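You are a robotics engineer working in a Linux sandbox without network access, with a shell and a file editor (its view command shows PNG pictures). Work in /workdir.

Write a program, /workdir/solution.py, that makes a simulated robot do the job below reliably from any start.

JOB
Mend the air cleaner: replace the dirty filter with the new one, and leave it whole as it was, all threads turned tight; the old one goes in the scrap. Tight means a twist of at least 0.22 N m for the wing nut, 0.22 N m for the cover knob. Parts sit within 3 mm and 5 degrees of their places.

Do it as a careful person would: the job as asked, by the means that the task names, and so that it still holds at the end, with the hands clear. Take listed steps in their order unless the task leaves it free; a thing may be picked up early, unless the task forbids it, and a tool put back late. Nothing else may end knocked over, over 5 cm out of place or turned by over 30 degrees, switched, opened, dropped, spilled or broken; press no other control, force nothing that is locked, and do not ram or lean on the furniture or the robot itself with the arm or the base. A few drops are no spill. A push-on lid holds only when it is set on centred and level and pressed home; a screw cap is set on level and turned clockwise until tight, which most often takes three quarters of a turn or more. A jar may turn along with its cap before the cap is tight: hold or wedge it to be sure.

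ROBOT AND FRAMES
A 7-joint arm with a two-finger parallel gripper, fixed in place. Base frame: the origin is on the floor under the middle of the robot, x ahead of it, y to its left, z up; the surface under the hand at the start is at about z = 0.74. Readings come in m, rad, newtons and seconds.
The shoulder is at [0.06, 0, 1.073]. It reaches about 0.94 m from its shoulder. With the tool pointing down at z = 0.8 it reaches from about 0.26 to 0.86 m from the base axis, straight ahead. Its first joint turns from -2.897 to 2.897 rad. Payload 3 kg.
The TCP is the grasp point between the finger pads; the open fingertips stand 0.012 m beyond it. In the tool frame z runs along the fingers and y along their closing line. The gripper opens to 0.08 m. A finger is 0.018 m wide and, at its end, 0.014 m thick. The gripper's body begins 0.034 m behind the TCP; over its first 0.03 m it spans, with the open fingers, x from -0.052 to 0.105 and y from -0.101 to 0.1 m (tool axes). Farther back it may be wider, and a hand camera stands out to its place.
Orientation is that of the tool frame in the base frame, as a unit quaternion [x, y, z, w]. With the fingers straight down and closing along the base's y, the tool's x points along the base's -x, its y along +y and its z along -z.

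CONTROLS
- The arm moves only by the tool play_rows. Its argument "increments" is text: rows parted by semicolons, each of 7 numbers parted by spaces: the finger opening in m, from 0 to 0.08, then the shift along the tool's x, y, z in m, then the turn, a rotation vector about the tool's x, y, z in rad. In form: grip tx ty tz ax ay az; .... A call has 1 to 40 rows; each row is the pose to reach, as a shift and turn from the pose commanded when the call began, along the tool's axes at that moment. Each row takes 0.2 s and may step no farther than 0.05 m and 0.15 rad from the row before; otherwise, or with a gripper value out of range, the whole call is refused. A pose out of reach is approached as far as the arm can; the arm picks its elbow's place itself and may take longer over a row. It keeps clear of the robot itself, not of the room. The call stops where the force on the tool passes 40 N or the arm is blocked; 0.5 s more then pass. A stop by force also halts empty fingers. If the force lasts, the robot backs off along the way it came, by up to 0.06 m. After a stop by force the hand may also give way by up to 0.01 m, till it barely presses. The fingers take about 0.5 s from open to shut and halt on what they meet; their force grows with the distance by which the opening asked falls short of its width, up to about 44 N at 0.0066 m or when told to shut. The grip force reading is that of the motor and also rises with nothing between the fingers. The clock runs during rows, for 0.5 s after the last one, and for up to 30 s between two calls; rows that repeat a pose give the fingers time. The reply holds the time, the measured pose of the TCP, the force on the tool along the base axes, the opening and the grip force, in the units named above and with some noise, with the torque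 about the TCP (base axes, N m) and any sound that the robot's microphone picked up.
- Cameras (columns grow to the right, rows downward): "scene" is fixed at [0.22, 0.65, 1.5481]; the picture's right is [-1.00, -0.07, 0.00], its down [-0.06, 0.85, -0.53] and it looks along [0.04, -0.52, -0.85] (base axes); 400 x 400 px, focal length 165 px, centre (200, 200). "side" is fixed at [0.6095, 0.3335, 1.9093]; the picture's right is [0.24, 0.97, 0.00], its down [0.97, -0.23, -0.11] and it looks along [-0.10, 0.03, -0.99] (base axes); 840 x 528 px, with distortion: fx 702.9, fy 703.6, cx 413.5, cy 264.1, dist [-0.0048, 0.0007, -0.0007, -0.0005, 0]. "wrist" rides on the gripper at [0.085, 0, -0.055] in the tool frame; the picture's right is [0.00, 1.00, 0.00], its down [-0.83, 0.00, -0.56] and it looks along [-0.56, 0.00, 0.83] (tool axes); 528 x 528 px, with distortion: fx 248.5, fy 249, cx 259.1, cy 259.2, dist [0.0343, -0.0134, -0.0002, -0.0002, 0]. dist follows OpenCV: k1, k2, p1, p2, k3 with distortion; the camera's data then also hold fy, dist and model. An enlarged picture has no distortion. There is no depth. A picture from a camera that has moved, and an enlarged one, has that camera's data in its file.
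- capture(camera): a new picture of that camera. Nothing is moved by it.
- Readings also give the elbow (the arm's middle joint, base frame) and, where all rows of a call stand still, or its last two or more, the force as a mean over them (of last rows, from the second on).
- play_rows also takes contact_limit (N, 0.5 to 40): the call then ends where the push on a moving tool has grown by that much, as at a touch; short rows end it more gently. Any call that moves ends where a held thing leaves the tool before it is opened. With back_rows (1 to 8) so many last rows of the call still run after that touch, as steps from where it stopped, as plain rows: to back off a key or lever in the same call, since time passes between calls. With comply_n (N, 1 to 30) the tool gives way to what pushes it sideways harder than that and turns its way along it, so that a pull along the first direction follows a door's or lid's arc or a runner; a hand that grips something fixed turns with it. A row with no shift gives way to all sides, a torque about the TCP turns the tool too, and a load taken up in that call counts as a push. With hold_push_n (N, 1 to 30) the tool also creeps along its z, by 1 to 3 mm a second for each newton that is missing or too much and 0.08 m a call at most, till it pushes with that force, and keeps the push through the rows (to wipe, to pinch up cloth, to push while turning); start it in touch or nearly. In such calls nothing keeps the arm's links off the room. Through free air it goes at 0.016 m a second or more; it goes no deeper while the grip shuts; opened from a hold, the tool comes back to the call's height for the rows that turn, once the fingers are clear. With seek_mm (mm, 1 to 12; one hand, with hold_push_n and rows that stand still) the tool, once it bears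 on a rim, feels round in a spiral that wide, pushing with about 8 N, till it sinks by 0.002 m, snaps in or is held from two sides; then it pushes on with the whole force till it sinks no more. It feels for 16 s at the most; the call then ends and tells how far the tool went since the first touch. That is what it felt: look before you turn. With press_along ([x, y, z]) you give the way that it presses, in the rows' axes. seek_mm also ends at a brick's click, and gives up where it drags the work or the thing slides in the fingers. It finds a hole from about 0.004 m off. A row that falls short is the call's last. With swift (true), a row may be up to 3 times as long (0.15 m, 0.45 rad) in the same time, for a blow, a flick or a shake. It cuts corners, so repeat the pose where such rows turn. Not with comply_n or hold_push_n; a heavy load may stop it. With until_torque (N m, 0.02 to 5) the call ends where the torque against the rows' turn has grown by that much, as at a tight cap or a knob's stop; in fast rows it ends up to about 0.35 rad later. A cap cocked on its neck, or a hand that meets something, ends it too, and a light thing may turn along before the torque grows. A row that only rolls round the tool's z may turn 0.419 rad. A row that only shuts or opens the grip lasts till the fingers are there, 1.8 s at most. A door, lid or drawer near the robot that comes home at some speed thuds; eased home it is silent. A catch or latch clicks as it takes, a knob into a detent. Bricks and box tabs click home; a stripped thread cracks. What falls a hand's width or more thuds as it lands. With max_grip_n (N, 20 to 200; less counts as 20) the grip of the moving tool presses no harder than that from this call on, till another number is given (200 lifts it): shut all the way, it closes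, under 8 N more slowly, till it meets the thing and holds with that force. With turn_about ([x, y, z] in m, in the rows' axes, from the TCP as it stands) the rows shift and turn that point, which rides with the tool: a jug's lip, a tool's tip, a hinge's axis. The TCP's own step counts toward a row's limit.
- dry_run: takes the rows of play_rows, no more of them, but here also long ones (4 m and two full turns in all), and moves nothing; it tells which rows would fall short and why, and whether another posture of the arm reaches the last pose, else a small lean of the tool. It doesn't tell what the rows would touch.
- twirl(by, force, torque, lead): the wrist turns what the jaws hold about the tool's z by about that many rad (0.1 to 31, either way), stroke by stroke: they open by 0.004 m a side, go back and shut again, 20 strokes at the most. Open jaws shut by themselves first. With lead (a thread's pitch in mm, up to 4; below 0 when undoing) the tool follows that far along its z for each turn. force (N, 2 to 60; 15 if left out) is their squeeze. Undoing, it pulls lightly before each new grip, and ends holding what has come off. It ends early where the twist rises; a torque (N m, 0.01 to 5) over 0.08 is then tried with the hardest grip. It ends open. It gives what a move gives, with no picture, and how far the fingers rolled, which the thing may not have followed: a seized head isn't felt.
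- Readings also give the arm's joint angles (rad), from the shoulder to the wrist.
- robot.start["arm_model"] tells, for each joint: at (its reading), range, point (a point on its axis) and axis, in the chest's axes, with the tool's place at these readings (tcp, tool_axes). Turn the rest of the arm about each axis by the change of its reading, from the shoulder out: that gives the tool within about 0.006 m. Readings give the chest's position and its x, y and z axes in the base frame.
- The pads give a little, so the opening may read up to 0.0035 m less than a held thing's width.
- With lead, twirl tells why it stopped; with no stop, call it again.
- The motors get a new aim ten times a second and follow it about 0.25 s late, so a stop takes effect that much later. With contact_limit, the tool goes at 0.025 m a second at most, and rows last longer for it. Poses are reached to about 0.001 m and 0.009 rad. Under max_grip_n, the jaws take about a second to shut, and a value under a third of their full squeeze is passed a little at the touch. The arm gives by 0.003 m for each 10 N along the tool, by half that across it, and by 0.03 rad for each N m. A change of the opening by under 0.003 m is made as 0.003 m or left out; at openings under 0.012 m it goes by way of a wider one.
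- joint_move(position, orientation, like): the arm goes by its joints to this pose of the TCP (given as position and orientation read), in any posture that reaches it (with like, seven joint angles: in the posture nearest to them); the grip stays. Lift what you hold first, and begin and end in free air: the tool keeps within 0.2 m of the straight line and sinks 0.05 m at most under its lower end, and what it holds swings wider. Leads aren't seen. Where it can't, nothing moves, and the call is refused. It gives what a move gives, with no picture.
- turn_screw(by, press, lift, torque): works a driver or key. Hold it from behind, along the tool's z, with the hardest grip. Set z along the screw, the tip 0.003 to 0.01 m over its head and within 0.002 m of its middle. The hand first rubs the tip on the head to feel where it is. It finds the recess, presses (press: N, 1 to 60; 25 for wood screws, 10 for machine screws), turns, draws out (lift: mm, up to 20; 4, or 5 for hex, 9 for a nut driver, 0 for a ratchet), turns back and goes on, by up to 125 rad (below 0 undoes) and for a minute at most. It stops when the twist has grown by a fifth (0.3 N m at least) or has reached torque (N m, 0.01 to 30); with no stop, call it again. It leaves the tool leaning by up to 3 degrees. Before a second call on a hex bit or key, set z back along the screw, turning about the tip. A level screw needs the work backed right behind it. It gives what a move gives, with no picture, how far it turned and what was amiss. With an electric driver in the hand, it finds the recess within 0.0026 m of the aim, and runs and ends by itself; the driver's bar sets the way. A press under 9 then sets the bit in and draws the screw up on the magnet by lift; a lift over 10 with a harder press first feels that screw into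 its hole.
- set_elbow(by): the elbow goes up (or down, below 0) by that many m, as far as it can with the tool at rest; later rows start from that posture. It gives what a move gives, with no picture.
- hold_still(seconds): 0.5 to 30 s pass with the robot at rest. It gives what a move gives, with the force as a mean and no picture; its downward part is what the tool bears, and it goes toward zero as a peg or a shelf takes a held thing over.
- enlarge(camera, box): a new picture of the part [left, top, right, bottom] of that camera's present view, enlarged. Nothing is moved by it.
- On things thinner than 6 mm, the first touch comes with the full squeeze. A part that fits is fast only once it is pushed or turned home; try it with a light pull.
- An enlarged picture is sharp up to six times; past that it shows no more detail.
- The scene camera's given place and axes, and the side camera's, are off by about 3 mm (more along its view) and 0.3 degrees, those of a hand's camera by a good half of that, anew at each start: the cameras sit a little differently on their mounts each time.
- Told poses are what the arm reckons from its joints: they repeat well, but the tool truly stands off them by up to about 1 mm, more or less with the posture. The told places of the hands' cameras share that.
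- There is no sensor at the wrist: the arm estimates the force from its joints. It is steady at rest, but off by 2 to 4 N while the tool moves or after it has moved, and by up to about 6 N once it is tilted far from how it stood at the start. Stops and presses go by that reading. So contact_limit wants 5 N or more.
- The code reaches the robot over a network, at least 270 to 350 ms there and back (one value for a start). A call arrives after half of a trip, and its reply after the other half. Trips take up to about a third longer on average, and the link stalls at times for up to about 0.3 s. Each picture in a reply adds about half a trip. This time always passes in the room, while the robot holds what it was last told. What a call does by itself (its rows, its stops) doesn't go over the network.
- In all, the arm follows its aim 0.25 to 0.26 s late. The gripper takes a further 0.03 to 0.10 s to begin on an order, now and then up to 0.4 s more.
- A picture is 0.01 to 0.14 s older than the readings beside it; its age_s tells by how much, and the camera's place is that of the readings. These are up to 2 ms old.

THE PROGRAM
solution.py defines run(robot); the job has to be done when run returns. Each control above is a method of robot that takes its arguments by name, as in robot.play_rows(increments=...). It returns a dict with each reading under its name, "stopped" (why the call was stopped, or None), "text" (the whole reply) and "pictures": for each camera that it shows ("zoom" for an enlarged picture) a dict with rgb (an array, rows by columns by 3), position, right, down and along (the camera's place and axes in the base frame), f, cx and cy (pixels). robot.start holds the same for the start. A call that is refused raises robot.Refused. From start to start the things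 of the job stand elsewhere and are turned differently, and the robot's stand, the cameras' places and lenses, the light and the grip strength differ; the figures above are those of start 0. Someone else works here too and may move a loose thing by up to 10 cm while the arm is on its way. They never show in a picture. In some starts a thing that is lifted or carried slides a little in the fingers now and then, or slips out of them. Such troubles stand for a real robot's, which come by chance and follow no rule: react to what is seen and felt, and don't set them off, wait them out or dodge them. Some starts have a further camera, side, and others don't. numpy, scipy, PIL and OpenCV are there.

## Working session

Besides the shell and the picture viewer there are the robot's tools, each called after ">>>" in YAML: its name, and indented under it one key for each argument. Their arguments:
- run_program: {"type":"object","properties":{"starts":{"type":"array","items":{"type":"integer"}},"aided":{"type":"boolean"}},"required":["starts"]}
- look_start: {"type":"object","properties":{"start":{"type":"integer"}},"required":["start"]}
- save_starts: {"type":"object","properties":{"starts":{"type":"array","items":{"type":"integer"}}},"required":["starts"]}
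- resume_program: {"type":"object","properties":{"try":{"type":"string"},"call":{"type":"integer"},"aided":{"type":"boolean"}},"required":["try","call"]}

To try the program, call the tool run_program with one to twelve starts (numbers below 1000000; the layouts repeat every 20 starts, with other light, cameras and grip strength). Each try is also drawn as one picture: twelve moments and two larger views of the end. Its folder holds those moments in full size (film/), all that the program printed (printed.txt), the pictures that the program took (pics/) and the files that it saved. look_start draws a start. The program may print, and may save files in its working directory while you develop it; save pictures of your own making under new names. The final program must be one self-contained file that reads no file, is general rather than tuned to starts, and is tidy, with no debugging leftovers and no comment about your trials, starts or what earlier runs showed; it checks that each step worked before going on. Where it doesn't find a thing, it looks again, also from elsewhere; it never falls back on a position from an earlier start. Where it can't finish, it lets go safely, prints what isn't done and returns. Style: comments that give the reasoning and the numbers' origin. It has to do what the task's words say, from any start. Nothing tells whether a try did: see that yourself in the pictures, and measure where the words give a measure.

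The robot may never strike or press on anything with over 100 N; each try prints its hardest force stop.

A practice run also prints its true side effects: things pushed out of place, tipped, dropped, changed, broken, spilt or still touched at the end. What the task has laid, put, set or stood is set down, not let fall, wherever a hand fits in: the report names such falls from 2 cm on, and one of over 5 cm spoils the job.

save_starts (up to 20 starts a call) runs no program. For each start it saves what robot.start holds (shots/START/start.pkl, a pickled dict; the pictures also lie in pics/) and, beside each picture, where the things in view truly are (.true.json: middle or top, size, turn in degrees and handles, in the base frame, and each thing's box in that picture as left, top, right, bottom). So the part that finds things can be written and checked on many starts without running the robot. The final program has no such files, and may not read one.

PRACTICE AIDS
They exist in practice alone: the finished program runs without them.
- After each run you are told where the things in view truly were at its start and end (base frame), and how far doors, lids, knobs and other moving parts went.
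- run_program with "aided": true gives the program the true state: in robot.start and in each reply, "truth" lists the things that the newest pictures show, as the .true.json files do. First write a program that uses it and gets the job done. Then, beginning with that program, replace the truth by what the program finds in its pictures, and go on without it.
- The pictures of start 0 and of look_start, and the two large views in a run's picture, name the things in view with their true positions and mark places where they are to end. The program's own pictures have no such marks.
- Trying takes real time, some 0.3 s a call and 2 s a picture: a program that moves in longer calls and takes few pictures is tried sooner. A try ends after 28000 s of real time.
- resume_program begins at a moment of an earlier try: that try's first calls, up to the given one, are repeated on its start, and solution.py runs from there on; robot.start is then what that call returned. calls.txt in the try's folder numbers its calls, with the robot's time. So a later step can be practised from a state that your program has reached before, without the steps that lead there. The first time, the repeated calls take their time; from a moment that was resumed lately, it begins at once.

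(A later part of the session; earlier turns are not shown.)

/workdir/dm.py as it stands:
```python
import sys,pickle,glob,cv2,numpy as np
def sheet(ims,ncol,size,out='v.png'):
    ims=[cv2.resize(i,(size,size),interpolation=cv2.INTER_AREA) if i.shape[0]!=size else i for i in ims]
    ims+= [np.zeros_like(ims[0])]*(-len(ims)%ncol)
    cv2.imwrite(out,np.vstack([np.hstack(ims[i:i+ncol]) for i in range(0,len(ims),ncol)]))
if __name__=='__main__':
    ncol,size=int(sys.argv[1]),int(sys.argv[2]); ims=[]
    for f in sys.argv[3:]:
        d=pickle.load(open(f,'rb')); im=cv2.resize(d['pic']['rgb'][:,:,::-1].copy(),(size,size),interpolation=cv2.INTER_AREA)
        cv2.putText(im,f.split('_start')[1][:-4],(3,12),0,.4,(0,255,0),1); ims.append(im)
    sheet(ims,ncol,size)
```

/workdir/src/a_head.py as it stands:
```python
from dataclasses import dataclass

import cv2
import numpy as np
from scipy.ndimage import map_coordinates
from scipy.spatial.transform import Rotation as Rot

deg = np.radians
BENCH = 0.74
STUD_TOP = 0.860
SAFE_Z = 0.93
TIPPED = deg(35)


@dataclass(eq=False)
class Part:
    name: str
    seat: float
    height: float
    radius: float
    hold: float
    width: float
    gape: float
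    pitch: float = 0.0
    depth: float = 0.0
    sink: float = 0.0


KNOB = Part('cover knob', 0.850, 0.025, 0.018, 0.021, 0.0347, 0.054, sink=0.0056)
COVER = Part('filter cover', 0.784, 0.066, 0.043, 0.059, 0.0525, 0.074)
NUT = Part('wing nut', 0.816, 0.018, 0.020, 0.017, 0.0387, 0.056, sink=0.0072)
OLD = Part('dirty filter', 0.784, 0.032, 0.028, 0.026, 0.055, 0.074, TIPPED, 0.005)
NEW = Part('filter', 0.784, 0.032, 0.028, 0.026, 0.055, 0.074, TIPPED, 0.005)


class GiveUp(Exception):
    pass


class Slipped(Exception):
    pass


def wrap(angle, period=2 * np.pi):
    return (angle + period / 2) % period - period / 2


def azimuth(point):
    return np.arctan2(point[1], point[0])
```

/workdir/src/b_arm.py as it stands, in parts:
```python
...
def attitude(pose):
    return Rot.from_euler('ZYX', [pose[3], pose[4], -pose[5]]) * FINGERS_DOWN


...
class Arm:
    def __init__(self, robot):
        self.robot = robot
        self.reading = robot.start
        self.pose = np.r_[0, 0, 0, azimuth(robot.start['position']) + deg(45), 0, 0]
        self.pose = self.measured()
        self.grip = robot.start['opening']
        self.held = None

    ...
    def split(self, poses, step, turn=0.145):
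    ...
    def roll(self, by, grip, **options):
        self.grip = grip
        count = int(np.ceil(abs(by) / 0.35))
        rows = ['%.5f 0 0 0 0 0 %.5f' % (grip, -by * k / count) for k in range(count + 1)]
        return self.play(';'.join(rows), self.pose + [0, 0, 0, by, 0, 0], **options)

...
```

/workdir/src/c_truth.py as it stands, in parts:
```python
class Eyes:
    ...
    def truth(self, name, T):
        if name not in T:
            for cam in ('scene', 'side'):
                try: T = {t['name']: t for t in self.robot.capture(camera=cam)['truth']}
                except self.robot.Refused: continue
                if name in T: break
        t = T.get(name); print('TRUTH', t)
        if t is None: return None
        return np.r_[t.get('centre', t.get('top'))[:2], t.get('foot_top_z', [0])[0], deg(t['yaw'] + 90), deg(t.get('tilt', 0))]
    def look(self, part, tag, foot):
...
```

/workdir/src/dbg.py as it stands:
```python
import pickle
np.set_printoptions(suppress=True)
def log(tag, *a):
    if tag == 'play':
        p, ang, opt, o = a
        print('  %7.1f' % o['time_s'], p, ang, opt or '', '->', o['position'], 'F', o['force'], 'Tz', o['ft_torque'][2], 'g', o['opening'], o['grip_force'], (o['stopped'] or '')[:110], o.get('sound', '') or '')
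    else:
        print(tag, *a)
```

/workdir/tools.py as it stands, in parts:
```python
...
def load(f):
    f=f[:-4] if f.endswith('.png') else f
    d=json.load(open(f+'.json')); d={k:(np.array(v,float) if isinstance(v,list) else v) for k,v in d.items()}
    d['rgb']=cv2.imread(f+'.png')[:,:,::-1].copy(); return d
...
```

```bash
cd /workdir
cat > src/e_shapes.py <<'EOF'

def ring(radius, z, x=0.0, y=0.0):
    angle = np.linspace(0, 2 * np.pi, 48, endpoint=False)
    return np.c_[x + radius * np.cos(angle), y + radius * np.sin(angle), np.full(48, z)] / 1000


def lathe(*profile, x=0.0, y=0.0):
    return np.vstack([ring(radius, z, x, y) for radius, z in profile])


def wing(side, corners, half):
    return np.array([[x, side * y, z] for y, z in corners for x in (-half, half)]) / 1000


def knob_shape(rl=5.0, rc=12.6, core=15.0, z0=12.5, z1=24.8, ch=1.2, neck=8.0):
    solids = [lathe((neck, 0), (neck, z0)), lathe((core - ch, z0), (core, z0 + ch), (core, z1 - ch), (core - ch, z1))]
    solids += [lathe((rl - ch, z0), (rl, z0 + ch), (rl, z1 - ch), (rl - ch, z1), x=rc * np.cos(a), y=rc * np.sin(a)) for a in deg(np.arange(0, 360, 60))]
    return solids, []


def cover_shape(r0=42.5, r1=42.0, z1=34.0, r2=26.3, z2=45.0, r3=26.0, z3=65.0, ch=1.0):
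    return [lathe((r0, 0), (r1, z1), (r2, z2)), lathe((r2, z2), (r3, z3 - ch), (r3 - ch, z3))], []


def filter_shape(r=28.0, h=31.5, z0=0.5, hole=4.7, zh=32.0):
    return [lathe((r, z0), (r, h))], [(ring(hole, zh), (0, 0, 1))]


def nut_shape(r=8.0, h=8.0, ro=7.6, ri=4.6, half=1.5, y0=6.0, za=8.0, y1=15.5, z1=18.0, y2=20.0, z2=16.0, z3=11.0, y4=13.0, z4=3.0, z5=1.0):
    top = [(y0, za), (y1, z1), (y2, z2)]
    solids = [lathe((r, 0), (r, h))] + [wing(side, top + [(y2, z3), (y4, z4), (y0, z5)], half) for side in (-1, 1)]
    flats = [(ring(ro, h), (0, 0, 1)), (ring(ri, h), (0, 0, 1))]
    flats += [(wing(side, top[i:i + 2], half), (0, 0, 1)) for side in (-1, 1) for i in (0, 1)]
    return solids, flats

EOF
cat > src/f_view.py <<'EOF'

class View:
    def __init__(self, picture, hand=None, opening=0.08):
        self.rgb, self.f = picture['rgb'], float(picture['f'])
        self.centre = np.array([picture['cx'], picture['cy']], float)
        if 'dist' in picture:
            lens = np.array([[self.f, 0, self.centre[0]], [0, picture['fy'], self.centre[1]], [0, 0, 1]])
            plain = np.array([[self.f, 0, self.centre[0]], [0, self.f, self.centre[1]], [0, 0, 1]])
            self.rgb = cv2.undistort(np.ascontiguousarray(self.rgb), lens, np.array(picture['dist'], float), None, plain)
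        self.eye = np.array(picture['position'], float)
        self.axes = np.array([picture['right'], picture['down'], picture['along']], float)
        self.free = np.ones(self.rgb.shape[:2], np.uint8)
        if hand is not None:
            for side in (-1, 1):
                finger = [[x * wide, side * (opening / 2 + y), z] for x in (-1, 1)
                          for wide, y, z in ((0.0105, -0.001, 0.0135), (0.0105, 0.016, 0.0135), (0.012, -0.001, -0.034), (0.016, 0.035, -0.034))]
                corners = self.project(attitude(hand).apply(finger) + hand[:3])
                cv2.fillConvexPoly(self.free, cv2.convexHull(np.int32(corners)), 0)

    def correct(self, error):
        self.eye = self.eye + error[:3] @ self.axes
        self.axes = Rot.from_rotvec(error[3:] @ self.axes).apply(self.axes)

    def project(self, points):
        local = (np.atleast_2d(points) - self.eye) @ self.axes.T
        return self.centre + self.f * local[:, :2] / local[:, 2:]

    def at_height(self, pixel, z):
        ray = np.r_[(np.asarray(pixel) - self.centre) / self.f, 1] @ self.axes
        return self.eye + ray * (z - self.eye[2]) / ray[2]

    def slopes(self, weights):
        red, green, blue = np.moveaxis(cv2.GaussianBlur(self.rgb.astype(np.float32), (0, 0), 1.3), 2, 0)
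        total = red + green + blue + 40
        layers = np.dstack([np.log(total), (red - blue) / total, (green - blue) / total]) * np.float32(weights)
        return [cv2.Sobel(layers, cv2.CV_32F, dx, 1 - dx) / 8 * self.free[..., None] for dx in (1, 0)]

    def outline(self, shape, turn, foot, step=5.0):
        solids, flats = shape
        pieces = solids + [points for points, normal in flats
                           if np.dot(turn.apply(normal), self.eye - turn.apply(points[0]) - foot) > 0.03]
        hulls, samples = [], []
        for points in pieces:
            points = turn.apply(points) + foot
            pixels = self.project(points)
            order = cv2.convexHull(np.float32(pixels), returnPoints=False)[:, 0]
            points, pixels = points[order], pixels[order]
            sides = np.roll(pixels, -1, 0) - pixels
            lengths = np.linalg.norm(sides, axis=1) + 1e-9
            normals = sides[:, ::-1] * [1, -1] / lengths[:, None]
            hulls.append((normals, (pixels * normals).sum(1)))
            ends = np.r_[0, np.cumsum(lengths)]
            along = np.arange(step / 2, ends[-1], step)
            i = np.searchsorted(ends, along, 'right') - 1
            share = ((along - ends[i]) / lengths[i])[:, None]
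            samples.append(np.c_[points[i] + share * (np.roll(points, -1, 0) - points)[i], pixels[i] + share * sides[i], normals[i]])
        for k in range(len(solids)):
            for normals, offsets in hulls[:k] + hulls[k + 1:len(solids)]:
                outside = samples[k][:, 3:5] + 0.5 * samples[k][:, 5:]
                samples[k] = samples[k][(outside @ normals.T - offsets).max(1) > 0]
        samples = np.vstack(samples)
        samples = samples[map_coordinates(self.free, samples[:, [4, 3]].T, order=0) > 0]
        return samples[:, :3], samples[:, 3:5], samples[:, 5:]


def edge_offsets(slopes, pixels, normals, reach):
    steps = np.arange(-reach, reach + 0.1, 0.5)
    x, y = np.float32(pixels[:, None] + steps[:, None] * normals[:, None]).transpose(2, 0, 1)
    gx, gy = (cv2.remap(slope, x, y, cv2.INTER_LINEAR) for slope in slopes)
    nx, ny = normals.T[:, :, None, None]
    across = np.linalg.norm(gx * nx + gy * ny, axis=2) - 0.7 * np.linalg.norm(gy * nx - gx * ny, axis=2)
    peak = np.zeros_like(across)
    peak[:, 1:-1] = np.where((across[:, 1:-1] >= across[:, :-2]) & (across[:, 1:-1] >= across[:, 2:]), across[:, 1:-1], 0)
    best = np.argmax(peak * np.exp(-(steps / reach) ** 2), axis=1)
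    return steps[best], np.clip(peak[np.arange(len(best)), best] / EDGE, 0, 1)

EDGE = 0.025

def refine(views, part, turn, foot, spread, camera_spread=(0,) * 6):
    spread = np.r_[spread, camera_spread]
    slopes = [view.slopes(part.layers) for view in views]
    total = np.zeros(12)
    for reach in (12, 12, 8, 6, 4, 3, 3):
        middle = foot + turn.apply([0, 0, part.height / 2])
        rows, offsets, weights = [], [], []
        for view, slope in zip(views, slopes):
            points, pixels, normals = view.outline(part.shape, turn, foot)
            if len(points) < 20:
                return 0.0, turn, foot, total[6:]
            offset, weight = edge_offsets(slope, pixels, normals, reach)
            local = (points - view.eye) @ view.axes.T
            pull = np.c_[normals * view.f, -((pixels - view.centre) * normals).sum(1)] / local[:, 2:]
            world = pull @ view.axes
            rows.append(np.c_[world, np.cross(points - middle, world), -pull, -np.cross(local, pull)] * spread)
            offsets.append(offset)
            weights.append(weight)
        rows, offsets, weights = np.vstack(rows), np.concatenate(offsets), np.concatenate(weights)
        change, scaled = np.zeros(12), total / np.maximum(spread, 1e-9)
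        for _ in range(4):
            trust = 0.15 * weights / (1 + ((offsets - rows @ change) / (0.3 * reach)) ** 2)
            change = np.linalg.solve(rows.T @ (rows * trust[:, None]) + np.eye(12), rows.T @ (trust * offsets) - scaled)
        score = np.mean(weights * np.exp(-((offsets - rows @ change) / 2.0) ** 2))
        change *= spread
        total += change
        turn = Rot.from_rotvec(change[3:6]) * turn
        foot = middle + change[:3] - turn.apply([0, 0, part.height / 2])
        for view in views:
            view.correct(change[6:])
    return score, turn, foot, total[6:]

EOF
cat > vt.py <<'EOF'
import glob,pickle,numpy as np,cv2,sys
src=''.join(open('/workdir/src/'+f).read() for f in ('a_head.py','dbg.py','b_arm.py','e_shapes.py','f_view.py'))
exec(src)
from dm import sheet
PARTS={p.name:p for p in (KNOB,COVER,NUT,OLD,NEW)}
MAKE={KNOB:knob_shape,COVER:cover_shape,NUT:nut_shape,OLD:filter_shape,NEW:filter_shape}
for p,l in ((KNOB,(0,1,3)),(COVER,(1,1,0)),(NUT,(1,1.5,0)),(OLD,(.3,2,0)),(NEW,(.3,2,0))): p.layers=l; p.shape=MAKE[p]()
def item(f):
    d=pickle.load(open(f,'rb')); kind,name=d['tag'].split(' ',1); part=PARTS[name]
    t=[t for t in d['truth'] if t['name']==name]
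    if not t: return None
    t=t[0]; d.update(kind=kind,part=part,t=t,file=f)
    z=np.mean(t['foot_top_z'])-part.height/2
    if kind=='bench' and part is not OLD: z=.74
    if kind=='seated': z=part.seat
    d['foot']=np.r_[t['centre'][:2],z]; d['turn']=Rot.from_euler('z',deg(t['yaw']+90)); return d
def view(d): return View(d['pic'],d['hand'],d['opening'])
def draw(v,part,turn,foot,txt='',gain=1.2):
    im=np.clip(v.rgb[:,:,::-1]*gain,0,255).astype(np.uint8).copy()
    for u in v.outline(part.shape,turn,foot)[1]: cv2.circle(im,(int(u[0]*16),int(u[1]*16)),14,(0,255,0),-1,cv2.LINE_AA,4)
    cv2.putText(im,txt,(3,16),0,.55,(255,255,255),1); return im
EOF
python3 - <<'EOF'
from vt import *
import time
ims=[]
for n in (3,6,7,8,10,11,12,14,15,16,20,21):
    d=item(glob.glob('runs/021_start11/d%03d*'%n)[0]); v=view(d); t0=time.time()
    s,turn,foot,_=refine([v],d['part'],d['turn'],d['foot'],[.003,.003,.002,0,0,.1])
    print(d['tag'],round(s,2),np.round((foot-d['foot'])*1000,1),np.round(np.degrees((turn*d['turn'].inv()).as_rotvec()),1),round(time.time()-t0,2)); ims.append(draw(v,d['part'],turn,foot,'%.2f'%s))
sheet(ims,4,480)
EOF
```

```text
seated cover knob 0.64 [-3.5 -1.6  4.2] [0.  0.  0.9] 0.03
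held cover knob 0.59 [-3.3 -0.4  2.8] [0.  0.  0.2] 0.03
bench cover knob 0.67 [-3.1 -0.6  3.8] [0.  0.  0.2] 0.03
seated filter cover 0.61 [-4.  -1.5  3. ] [0.  0.  0.8] 0.02
held filter cover 0.73 [-2.8 -0.7  2.8] [0.  0.  0.5] 0.02
bench filter cover 0.62 [-3.1 -1.2  2.7] [0.  0.  0.4] 0.02
seated wing nut 0.58 [-2.2  0.5  1.3] [0. 0. 0.] 0.02
held wing nut 0.53 [-1.9  0.2  1.5] [0.  0.  0.3] 0.02
bench wing nut 0.61 [-1.9  0.3  0.6] [ 0.   0.  -0.4] 0.02
seated dirty filter 0.9 [-0.3 -1.   1.8] [0.  0.  0.3] 0.02
bench filter 0.87 [-0.7 -1.5  0.4] [ 0.   0.  -0.2] 0.02
held filter 0.72 [-0.3 -1.   1.6] [0.  0.  0.2] 0.02
```

View /workdir/v.png

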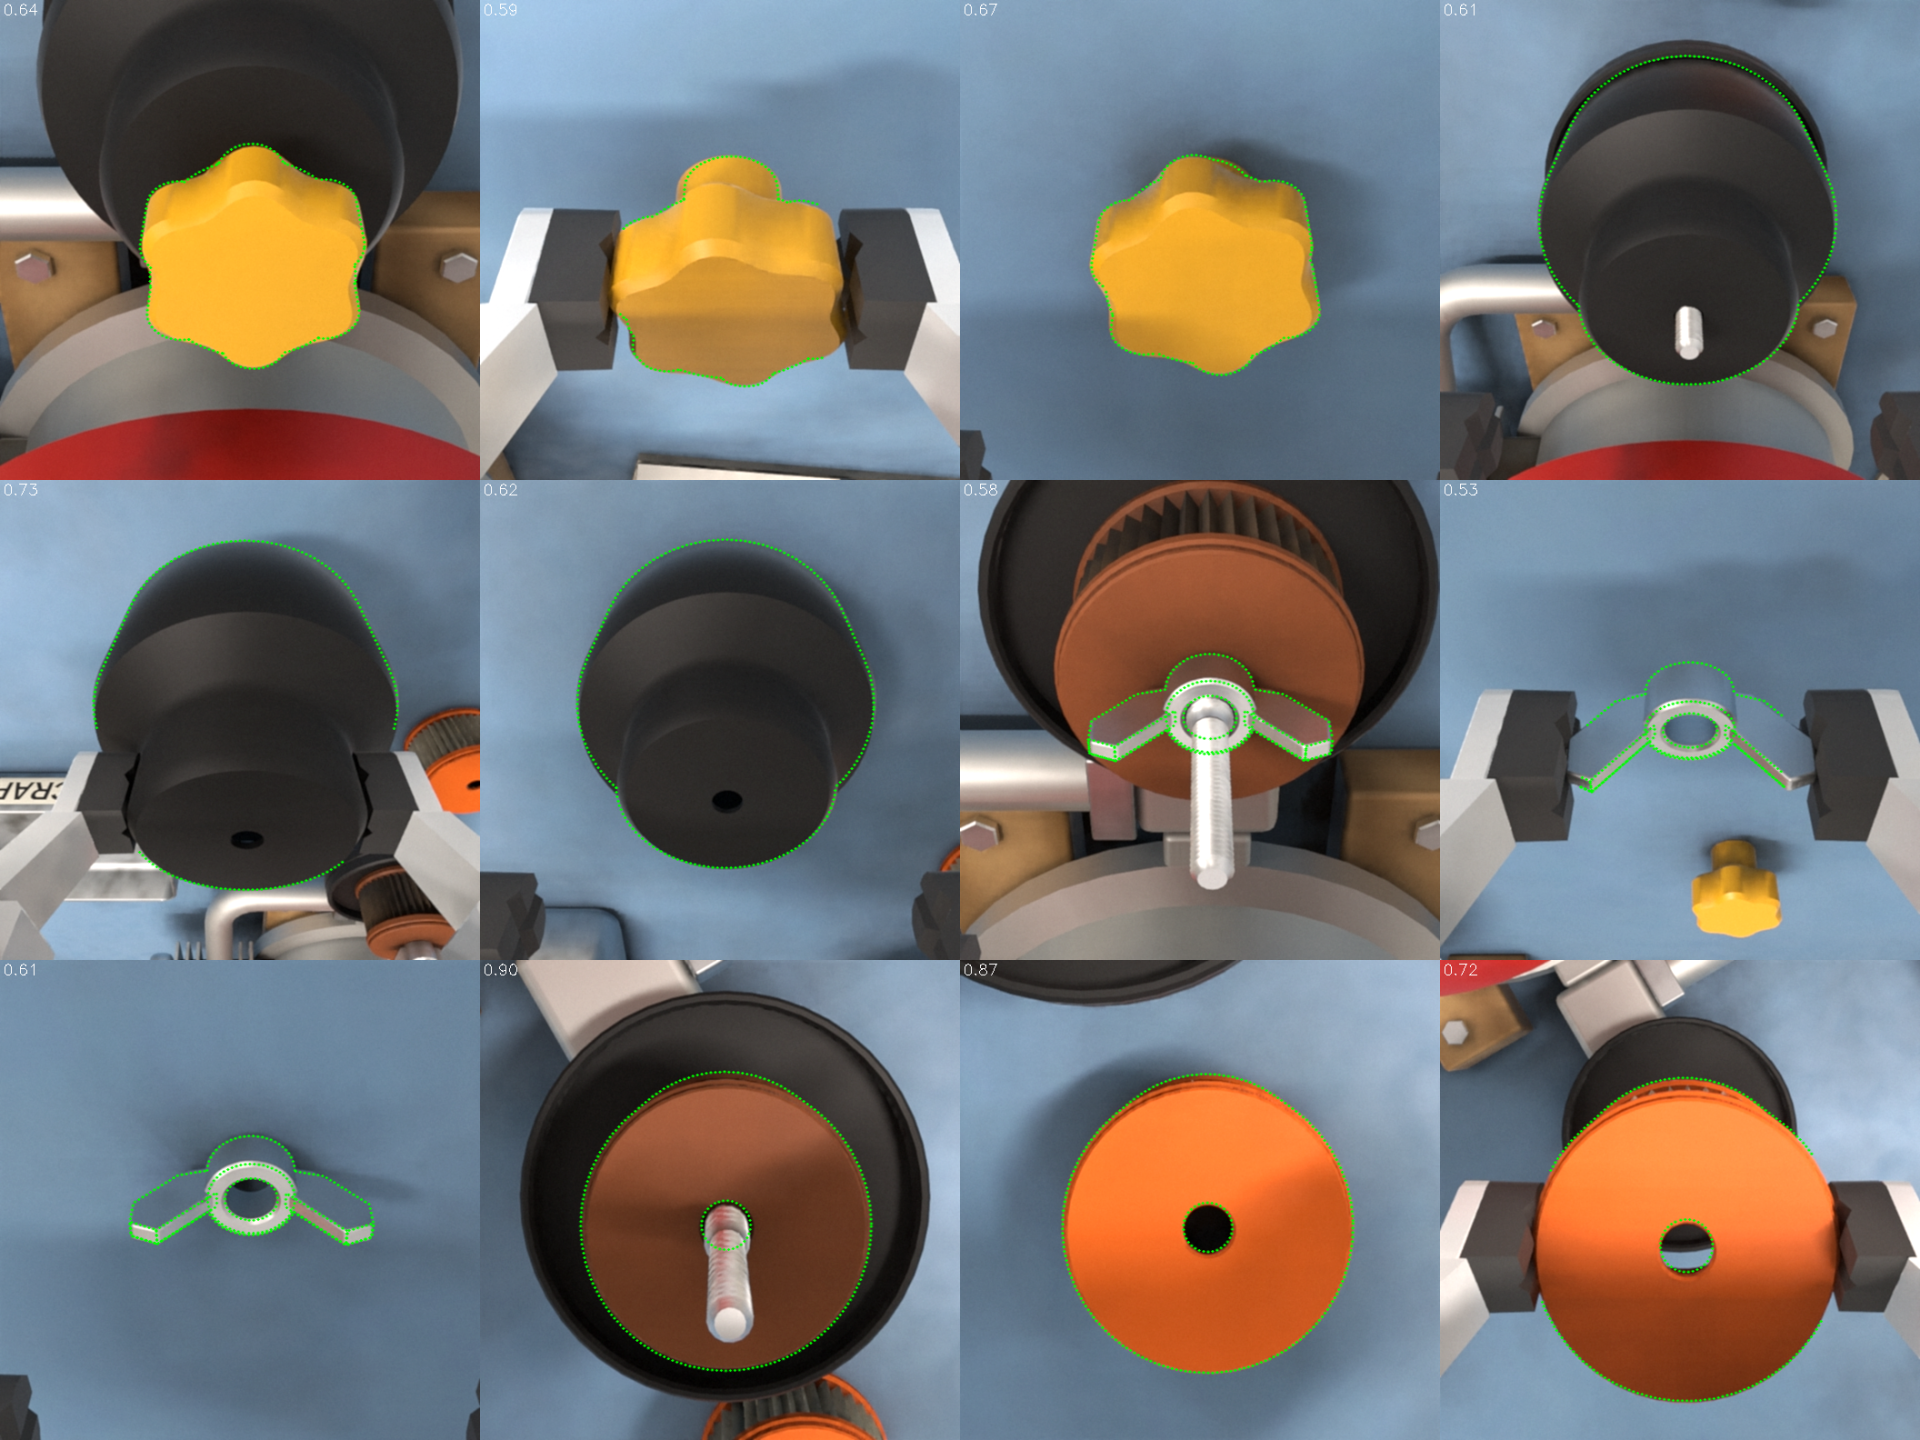

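```bash
cd /workdir && cat > tune.py <<'EOF'
from vt import *
import inspect,os
cv2.setNumThreads(1)
from scipy.optimize import minimize
name=sys.argv[1]; fixed=dict((k,float(v)) for k,v in (a.split('=') for a in sys.argv[2:]))
part=PARTS[name]; make=MAKE[part]
D=[d for d in (item(f) for f in sorted(glob.glob('runs/02[01]_start*/d*_*-%s.pkl'%name.replace(' ','-')))) if d and d['part'] is part and d['t']['tilt']<3]
if part is COVER: D=[d for d in D if d['kind']!='seated']
D=D[::max(1,len(D)//16)]
for d in D:
    d['v']=view(d); sl=d['v'].slopes(part.layers); d['v'].slopes=lambda w,sl=sl: sl
    s,d['turn'],d['foot'],_=refine([d['v']],part,d['turn'],d['foot'],[.003,.003,.003,.005,.005,.1]); d['s']=s
D=[d for d in D if d['s']>.35]
P={k:v.default for k,v in inspect.signature(make).parameters.items()}; P.update(fixed); keys=[k for k in P if k not in fixed]
def f():
    part.shape=make(**P)
    return np.mean([refine([d['v']],part,d['turn'],d['foot'],[.01,.01,.01,.003,.003,.1])[0] for d in D])
best=f(); print(len(D),best)
for step in (.6,.3,.3,.15):
    for k in keys:
        for sg in (1,-1):
            moved=False
            while True:
                P[k]+=sg*step; s=f()
                if s>best+.0005: best=s; moved=True
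                else: P[k]-=sg*step; break
            if moved: break
    part.shape=make(**P)
    for d in D: _,d['turn'],d['foot'],_=refine([d['v']],part,d['turn'],d['foot'],[.01,.01,.01,.003,.003,.1])
    best=f(); print(name,step,round(best,3),{k:round(v,2) for k,v in P.items()},flush=True)
EOF
export OMP_NUM_THREADS=1 OPENBLAS_NUM_THREADS=1
(python3 tune.py "cover knob" z1=25; python3 tune.py "filter" r=28 ) > t1.txt 2>&1 & (python3 tune.py "filter cover" z3=66; python3 tune.py "wing nut" y2=20) > t2.txt 2>&1; wait; cat t1.txt t2.txt
```

```text
23 0.6377562809871129
cover knob 0.6 0.689 {'rl': 5.0, 'rc': 12.6, 'core': 15.0, 'z0': 13.1, 'z1': 25.0, 'ch': 1.2, 'neck': 8.6}
cover knob 0.3 0.702 {'rl': 5.0, 'rc': 12.6, 'core': 15.0, 'z0': 12.8, 'z1': 25.0, 'ch': 1.5, 'neck': 8.3}
cover knob 0.3 0.703 {'rl': 5.0, 'rc': 12.6, 'core': 15.3, 'z0': 12.8, 'z1': 25.0, 'ch': 1.5, 'neck': 8.3}
cover knob 0.15 0.728 {'rl': 5.15, 'rc': 12.45, 'core': 15.15, 'z0': 12.8, 'z1': 25.0, 'ch': 1.5, 'neck': 8.45}
16 0.8385854726178364
filter 0.6 0.885 {'r': 28.0, 'h': 30.9, 'z0': 0.5, 'hole': 4.1, 'zh': 32.6}
filter 0.3 0.892 {'r': 28.0, 'h': 30.9, 'z0': 0.5, 'hole': 4.4, 'zh': 33.2}
filter 0.3 0.891 {'r': 28.0, 'h': 31.2, 'z0': 0.5, 'hole': 4.4, 'zh': 33.2}
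filter 0.15 0.898 {'r': 28.0, 'h': 30.9, 'z0': 0.5, 'hole': 4.25, 'zh': 33.2}
16 0.6203539924892286
filter cover 0.6 0.769 {'r0': 44.3, 'r1': 43.8, 'z1': 34.6, 'r2': 26.9, 'z2': 45.0, 'r3': 25.4, 'z3': 66.0, 'ch': 1.0}
filter cover 0.3 0.778 {'r0': 44.3, 'r1': 43.8, 'z1': 34.3, 'r2': 26.9, 'z2': 45.0, 'r3': 25.4, 'z3': 66.0, 'ch': 1.0}
filter cover 0.3 0.781 {'r0': 44.3, 'r1': 43.8, 'z1': 33.7, 'r2': 26.9, 'z2': 45.0, 'r3': 25.4, 'z3': 66.0, 'ch': 1.0}
filter cover 0.15 0.78 {'r0': 44.3, 'r1': 43.8, 'z1': 33.85, 'r2': 27.05, 'z2': 45.0, 'r3': 25.25, 'z3': 66.0, 'ch': 1.0}
20 0.5723042863558873
wing nut 0.6 0.684 {'r': 8.0, 'h': 8.6, 'ro': 7.6, 'ri': 5.2, 'half': 1.5, 'y0': 6.6, 'za': 8.6, 'y1': 15.5, 'z1': 18.0, 'y2': 20.0, 'z2': 16.6, 'z3': 11.0, 'y4': 12.4, 'z4': 2.4, 'z5': 0.4}
wing nut 0.3 0.701 {'r': 8.0, 'h': 8.6, 'ro': 7.6, 'ri': 5.2, 'half': 1.5, 'y0': 6.9, 'za': 8.6, 'y1': 15.2, 'z1': 18.0, 'y2': 20.0, 'z2': 16.6, 'z3': 10.7, 'y4': 12.1, 'z4': 2.4, 'z5': 0.4}
wing nut 0.3 0.702 {'r': 8.0, 'h': 8.6, 'ro': 7.6, 'ri': 5.2, 'half': 1.5, 'y0': 6.9, 'za': 8.6, 'y1': 15.2, 'z1': 18.0, 'y2': 20.0, 'z2': 16.6, 'z3': 10.7, 'y4': 12.1, 'z4': 2.4, 'z5': 0.4}
wing nut 0.15 0.741 {'r': 8.0, 'h': 8.75, 'ro': 7.6, 'ri': 5.2, 'half': 1.65, 'y0': 6.9, 'za': 8.45, 'y1': 15.35, 'z1': 18.0, 'y2': 20.0, 'z2': 16.75, 'z3': 10.85, 'y4': 11.8, 'z4': 2.4, 'z5': 0.4}
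```

```bash
cd /workdir && ls && wc -l src/* && cat src/a_head.py src/dbg.py src/b_arm.py
```

```text
base.py
cat.py
dm.py
lg.py
m_side.png
m_wrist.png
mont.py
pics
runs
shots
solution.py
src
start0
t1.txt
t2.txt
tools.py
topview.py
tune.py
v.png
v2.png
vis.py
vt.py
   50 src/a_head.py
  128 src/b_arm.py
   28 src/c_truth.py
  347 src/d_job.py
    8 src/dbg.py
   35 src/e_shapes.py
  110 src/f_view.py
  706 total
from dataclasses import dataclass

import cv2
import numpy as np
from scipy.ndimage import map_coordinates
from scipy.spatial.transform import Rotation as Rot

deg = np.radians
BENCH = 0.74
STUD_TOP = 0.860
SAFE_Z = 0.93
TIPPED = deg(35)


@dataclass(eq=False)
class Part:
    name: str
    seat: float
    height: float
    radius: float
    hold: float
    width: float
    gape: float
    pitch: float = 0.0
    depth: float = 0.0
    sink: float = 0.0


KNOB = Part('cover knob', 0.850, 0.025, 0.018, 0.021, 0.0347, 0.054, sink=0.0056)
COVER = Part('filter cover', 0.784, 0.066, 0.043, 0.059, 0.0525, 0.074)
NUT = Part('wing nut', 0.816, 0.018, 0.020, 0.017, 0.0387, 0.056, sink=0.0072)
OLD = Part('dirty filter', 0.784, 0.032, 0.028, 0.026, 0.055, 0.074, TIPPED, 0.005)
NEW = Part('filter', 0.784, 0.032, 0.028, 0.026, 0.055, 0.074, TIPPED, 0.005)


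class GiveUp(Exception):
    pass


class Slipped(Exception):
    pass


def wrap(angle, period=2 * np.pi):
    return (angle + period / 2) % period - period / 2


def azimuth(point):
    return np.arctan2(point[1], point[0])

import pickle
np.set_printoptions(suppress=True)
def log(tag, *a):
    if tag == 'play':
        p, ang, opt, o = a
        print('  %7.1f' % o['time_s'], p, ang, opt or '', '->', o['position'], 'F', o['force'], 'Tz', o['ft_torque'][2], 'g', o['opening'], o['grip_force'], (o['stopped'] or '')[:110], o.get('sound', '') or '')
    else:
        print(tag, *a)

FINGERS_DOWN = Rot.from_quat([0, 1, 0, 0])


def attitude(pose):
    return Rot.from_euler('ZYX', [pose[3], pose[4], -pose[5]]) * FINGERS_DOWN


def hand_pose(point, yaw, pitch=0.0, lean=0.0, depth=0.0):
    pose = np.r_[point, yaw, pitch, lean]
    pose[:3] -= attitude(pose).apply([0, 0, depth])
    return pose


def raised(pose, by):
    return pose + [0, 0, by, 0, 0, 0]


class Arm:
    def __init__(self, robot):
        self.robot = robot
        self.reading = robot.start
        self.pose = np.r_[0, 0, 0, azimuth(robot.start['position']) + deg(45), 0, 0]
        self.pose = self.measured()
        self.grip = robot.start['opening']
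        self.held = None

    def measured(self):
        yaw, pitch, lean = (Rot.from_quat(self.reading['orientation']) * FINGERS_DOWN.inv()).as_euler('ZYX')
        return np.r_[self.reading['position'], self.pose[3] + wrap(yaw - self.pose[3]), pitch, -lean]

    def split(self, poses, step, turn=0.145):
        rows, last = [], self.pose
        for pose in poses:
            change = pose - last
            count = int(np.ceil(max(np.linalg.norm(change[:3]) / step, np.linalg.norm(change[3:]) / turn, 1)))
            rows += [last + change * k / count for k in range(1, count + 1)]
            last = pose
        return rows

    def text(self, rows):
        back = attitude(self.pose).inv()
        return ';'.join(' '.join('%.5f' % v for v in np.r_[self.grip, back.apply(row[:3] - self.pose[:3]),
                                                          (back * attitude(row)).as_rotvec()]) for row in rows)

    def play(self, increments, goal, **options):
        self.reading = self.robot.play_rows(increments=increments, **options)
        stopped = self.reading['stopped']
        log('play', np.round(goal[:3], 4), np.round(np.degrees(goal[3:]), 1), options, self.reading)
        start, self.pose = self.pose, goal
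        if stopped and "row's line" in stopped:
            way = goal - start
            self.pose = start + way * np.dot(self.measured()[:3] - start[:3], way[:3]) / np.dot(way[:3], way[:3])
        elif stopped:
            self.pose = self.measured()
        if self.held and abs(self.reading['opening'] - self.held.width) > 0.004:
            raise Slipped()
        return stopped

    def move(self, *poses, grip=None, step=0.04, **options):
        if grip is not None:
            self.grip = grip
        rows = self.split(poses or [self.pose], step, 0.4 if options.get('swift') else 0.145)
        for first in range(0, len(rows), 40):
            chunk = rows[first:first + 40]
            stopped = self.play(self.text(chunk), chunk[-1], **options)
            if stopped:
                return stopped
        return None

    def go(self, *poses, **options):
        stopped = self.move(*poses, **options)
        if stopped:
            raise GiveUp('a move was stopped: ' + stopped)
        self.pose = self.pose + 0.4 * (self.measured() - self.pose)

    def feel(self, pose):
        return bool(self.move(pose, step=0.004, contact_limit=5))

    def roll(self, by, grip, **options):
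        self.grip = grip
        count = int(np.ceil(abs(by) / 0.35))
        rows = ['%.5f 0 0 0 0 0 %.5f' % (grip, -by * k / count) for k in range(count + 1)]
        return self.play(';'.join(rows), self.pose + [0, 0, 0, by, 0, 0], **options)

    def route(self, pose, height):
        up, over = self.pose.copy(), pose.copy()
        up[2], over[2] = max(up[2], height), max(over[2], height)
        return up, over, pose

    def travel(self, pose, height=SAFE_Z, **options):
        self.go(*self.route(pose, height), **options)

    def can_reach(self, pose):
        rows = self.split(self.route(pose, SAFE_Z), 0.1)
        rows = rows[::-1][::int(np.ceil(len(rows) / 40))][::-1]
        reply = self.robot.dry_run(increments=self.text(rows))
        log('dry', np.round(pose[:3], 3), np.round(np.degrees(pose[3:])), reply['text'])
        return reply['text'].startswith('every row is in reach')

    def shut_on(self, part, force=30):
        self.move(grip=0.0, max_grip_n=force)
        if abs(self.reading['opening'] - part.width) < 0.002:
            self.held = part
        return self.held is not None

    def release(self, opening):
        self.held = None
        self.move(grip=opening)


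def hand_points(gape):
    boxes = [((-0.009, 0.009), (side * gape / 2, side * (gape / 2 + 0.018)), (-0.034, 0.012)) for side in (-1, 1)]
    boxes += [((-0.052, 0.052), (-0.101, 0.101), (-0.10, -0.034)),
              ((0.052, 0.105), (-0.035, 0.035), (-0.08, -0.034)),
              ((-0.05, 0.05), (-0.05, 0.05), (-0.25, -0.10))]
    grids = [np.meshgrid(*[np.linspace(a, b, 2 + int(abs(b - a) / 0.015)) for a, b in box]) for box in boxes]
    return np.vstack([np.stack(grid, -1).reshape(-1, 3) for grid in grids])


def clearance(points, obstacles):
    least = np.inf
    for centre, yaw, half, radius, top in obstacles:
        local = Rot.from_euler('z', -yaw).apply(points - np.r_[centre[:2], 0])
        aside = np.linalg.norm(np.maximum(np.abs(local[:, :2]) - half, 0), axis=1) - radius
        least = min(least, np.maximum(aside, local[:, 2] - top).min())
    return least
```

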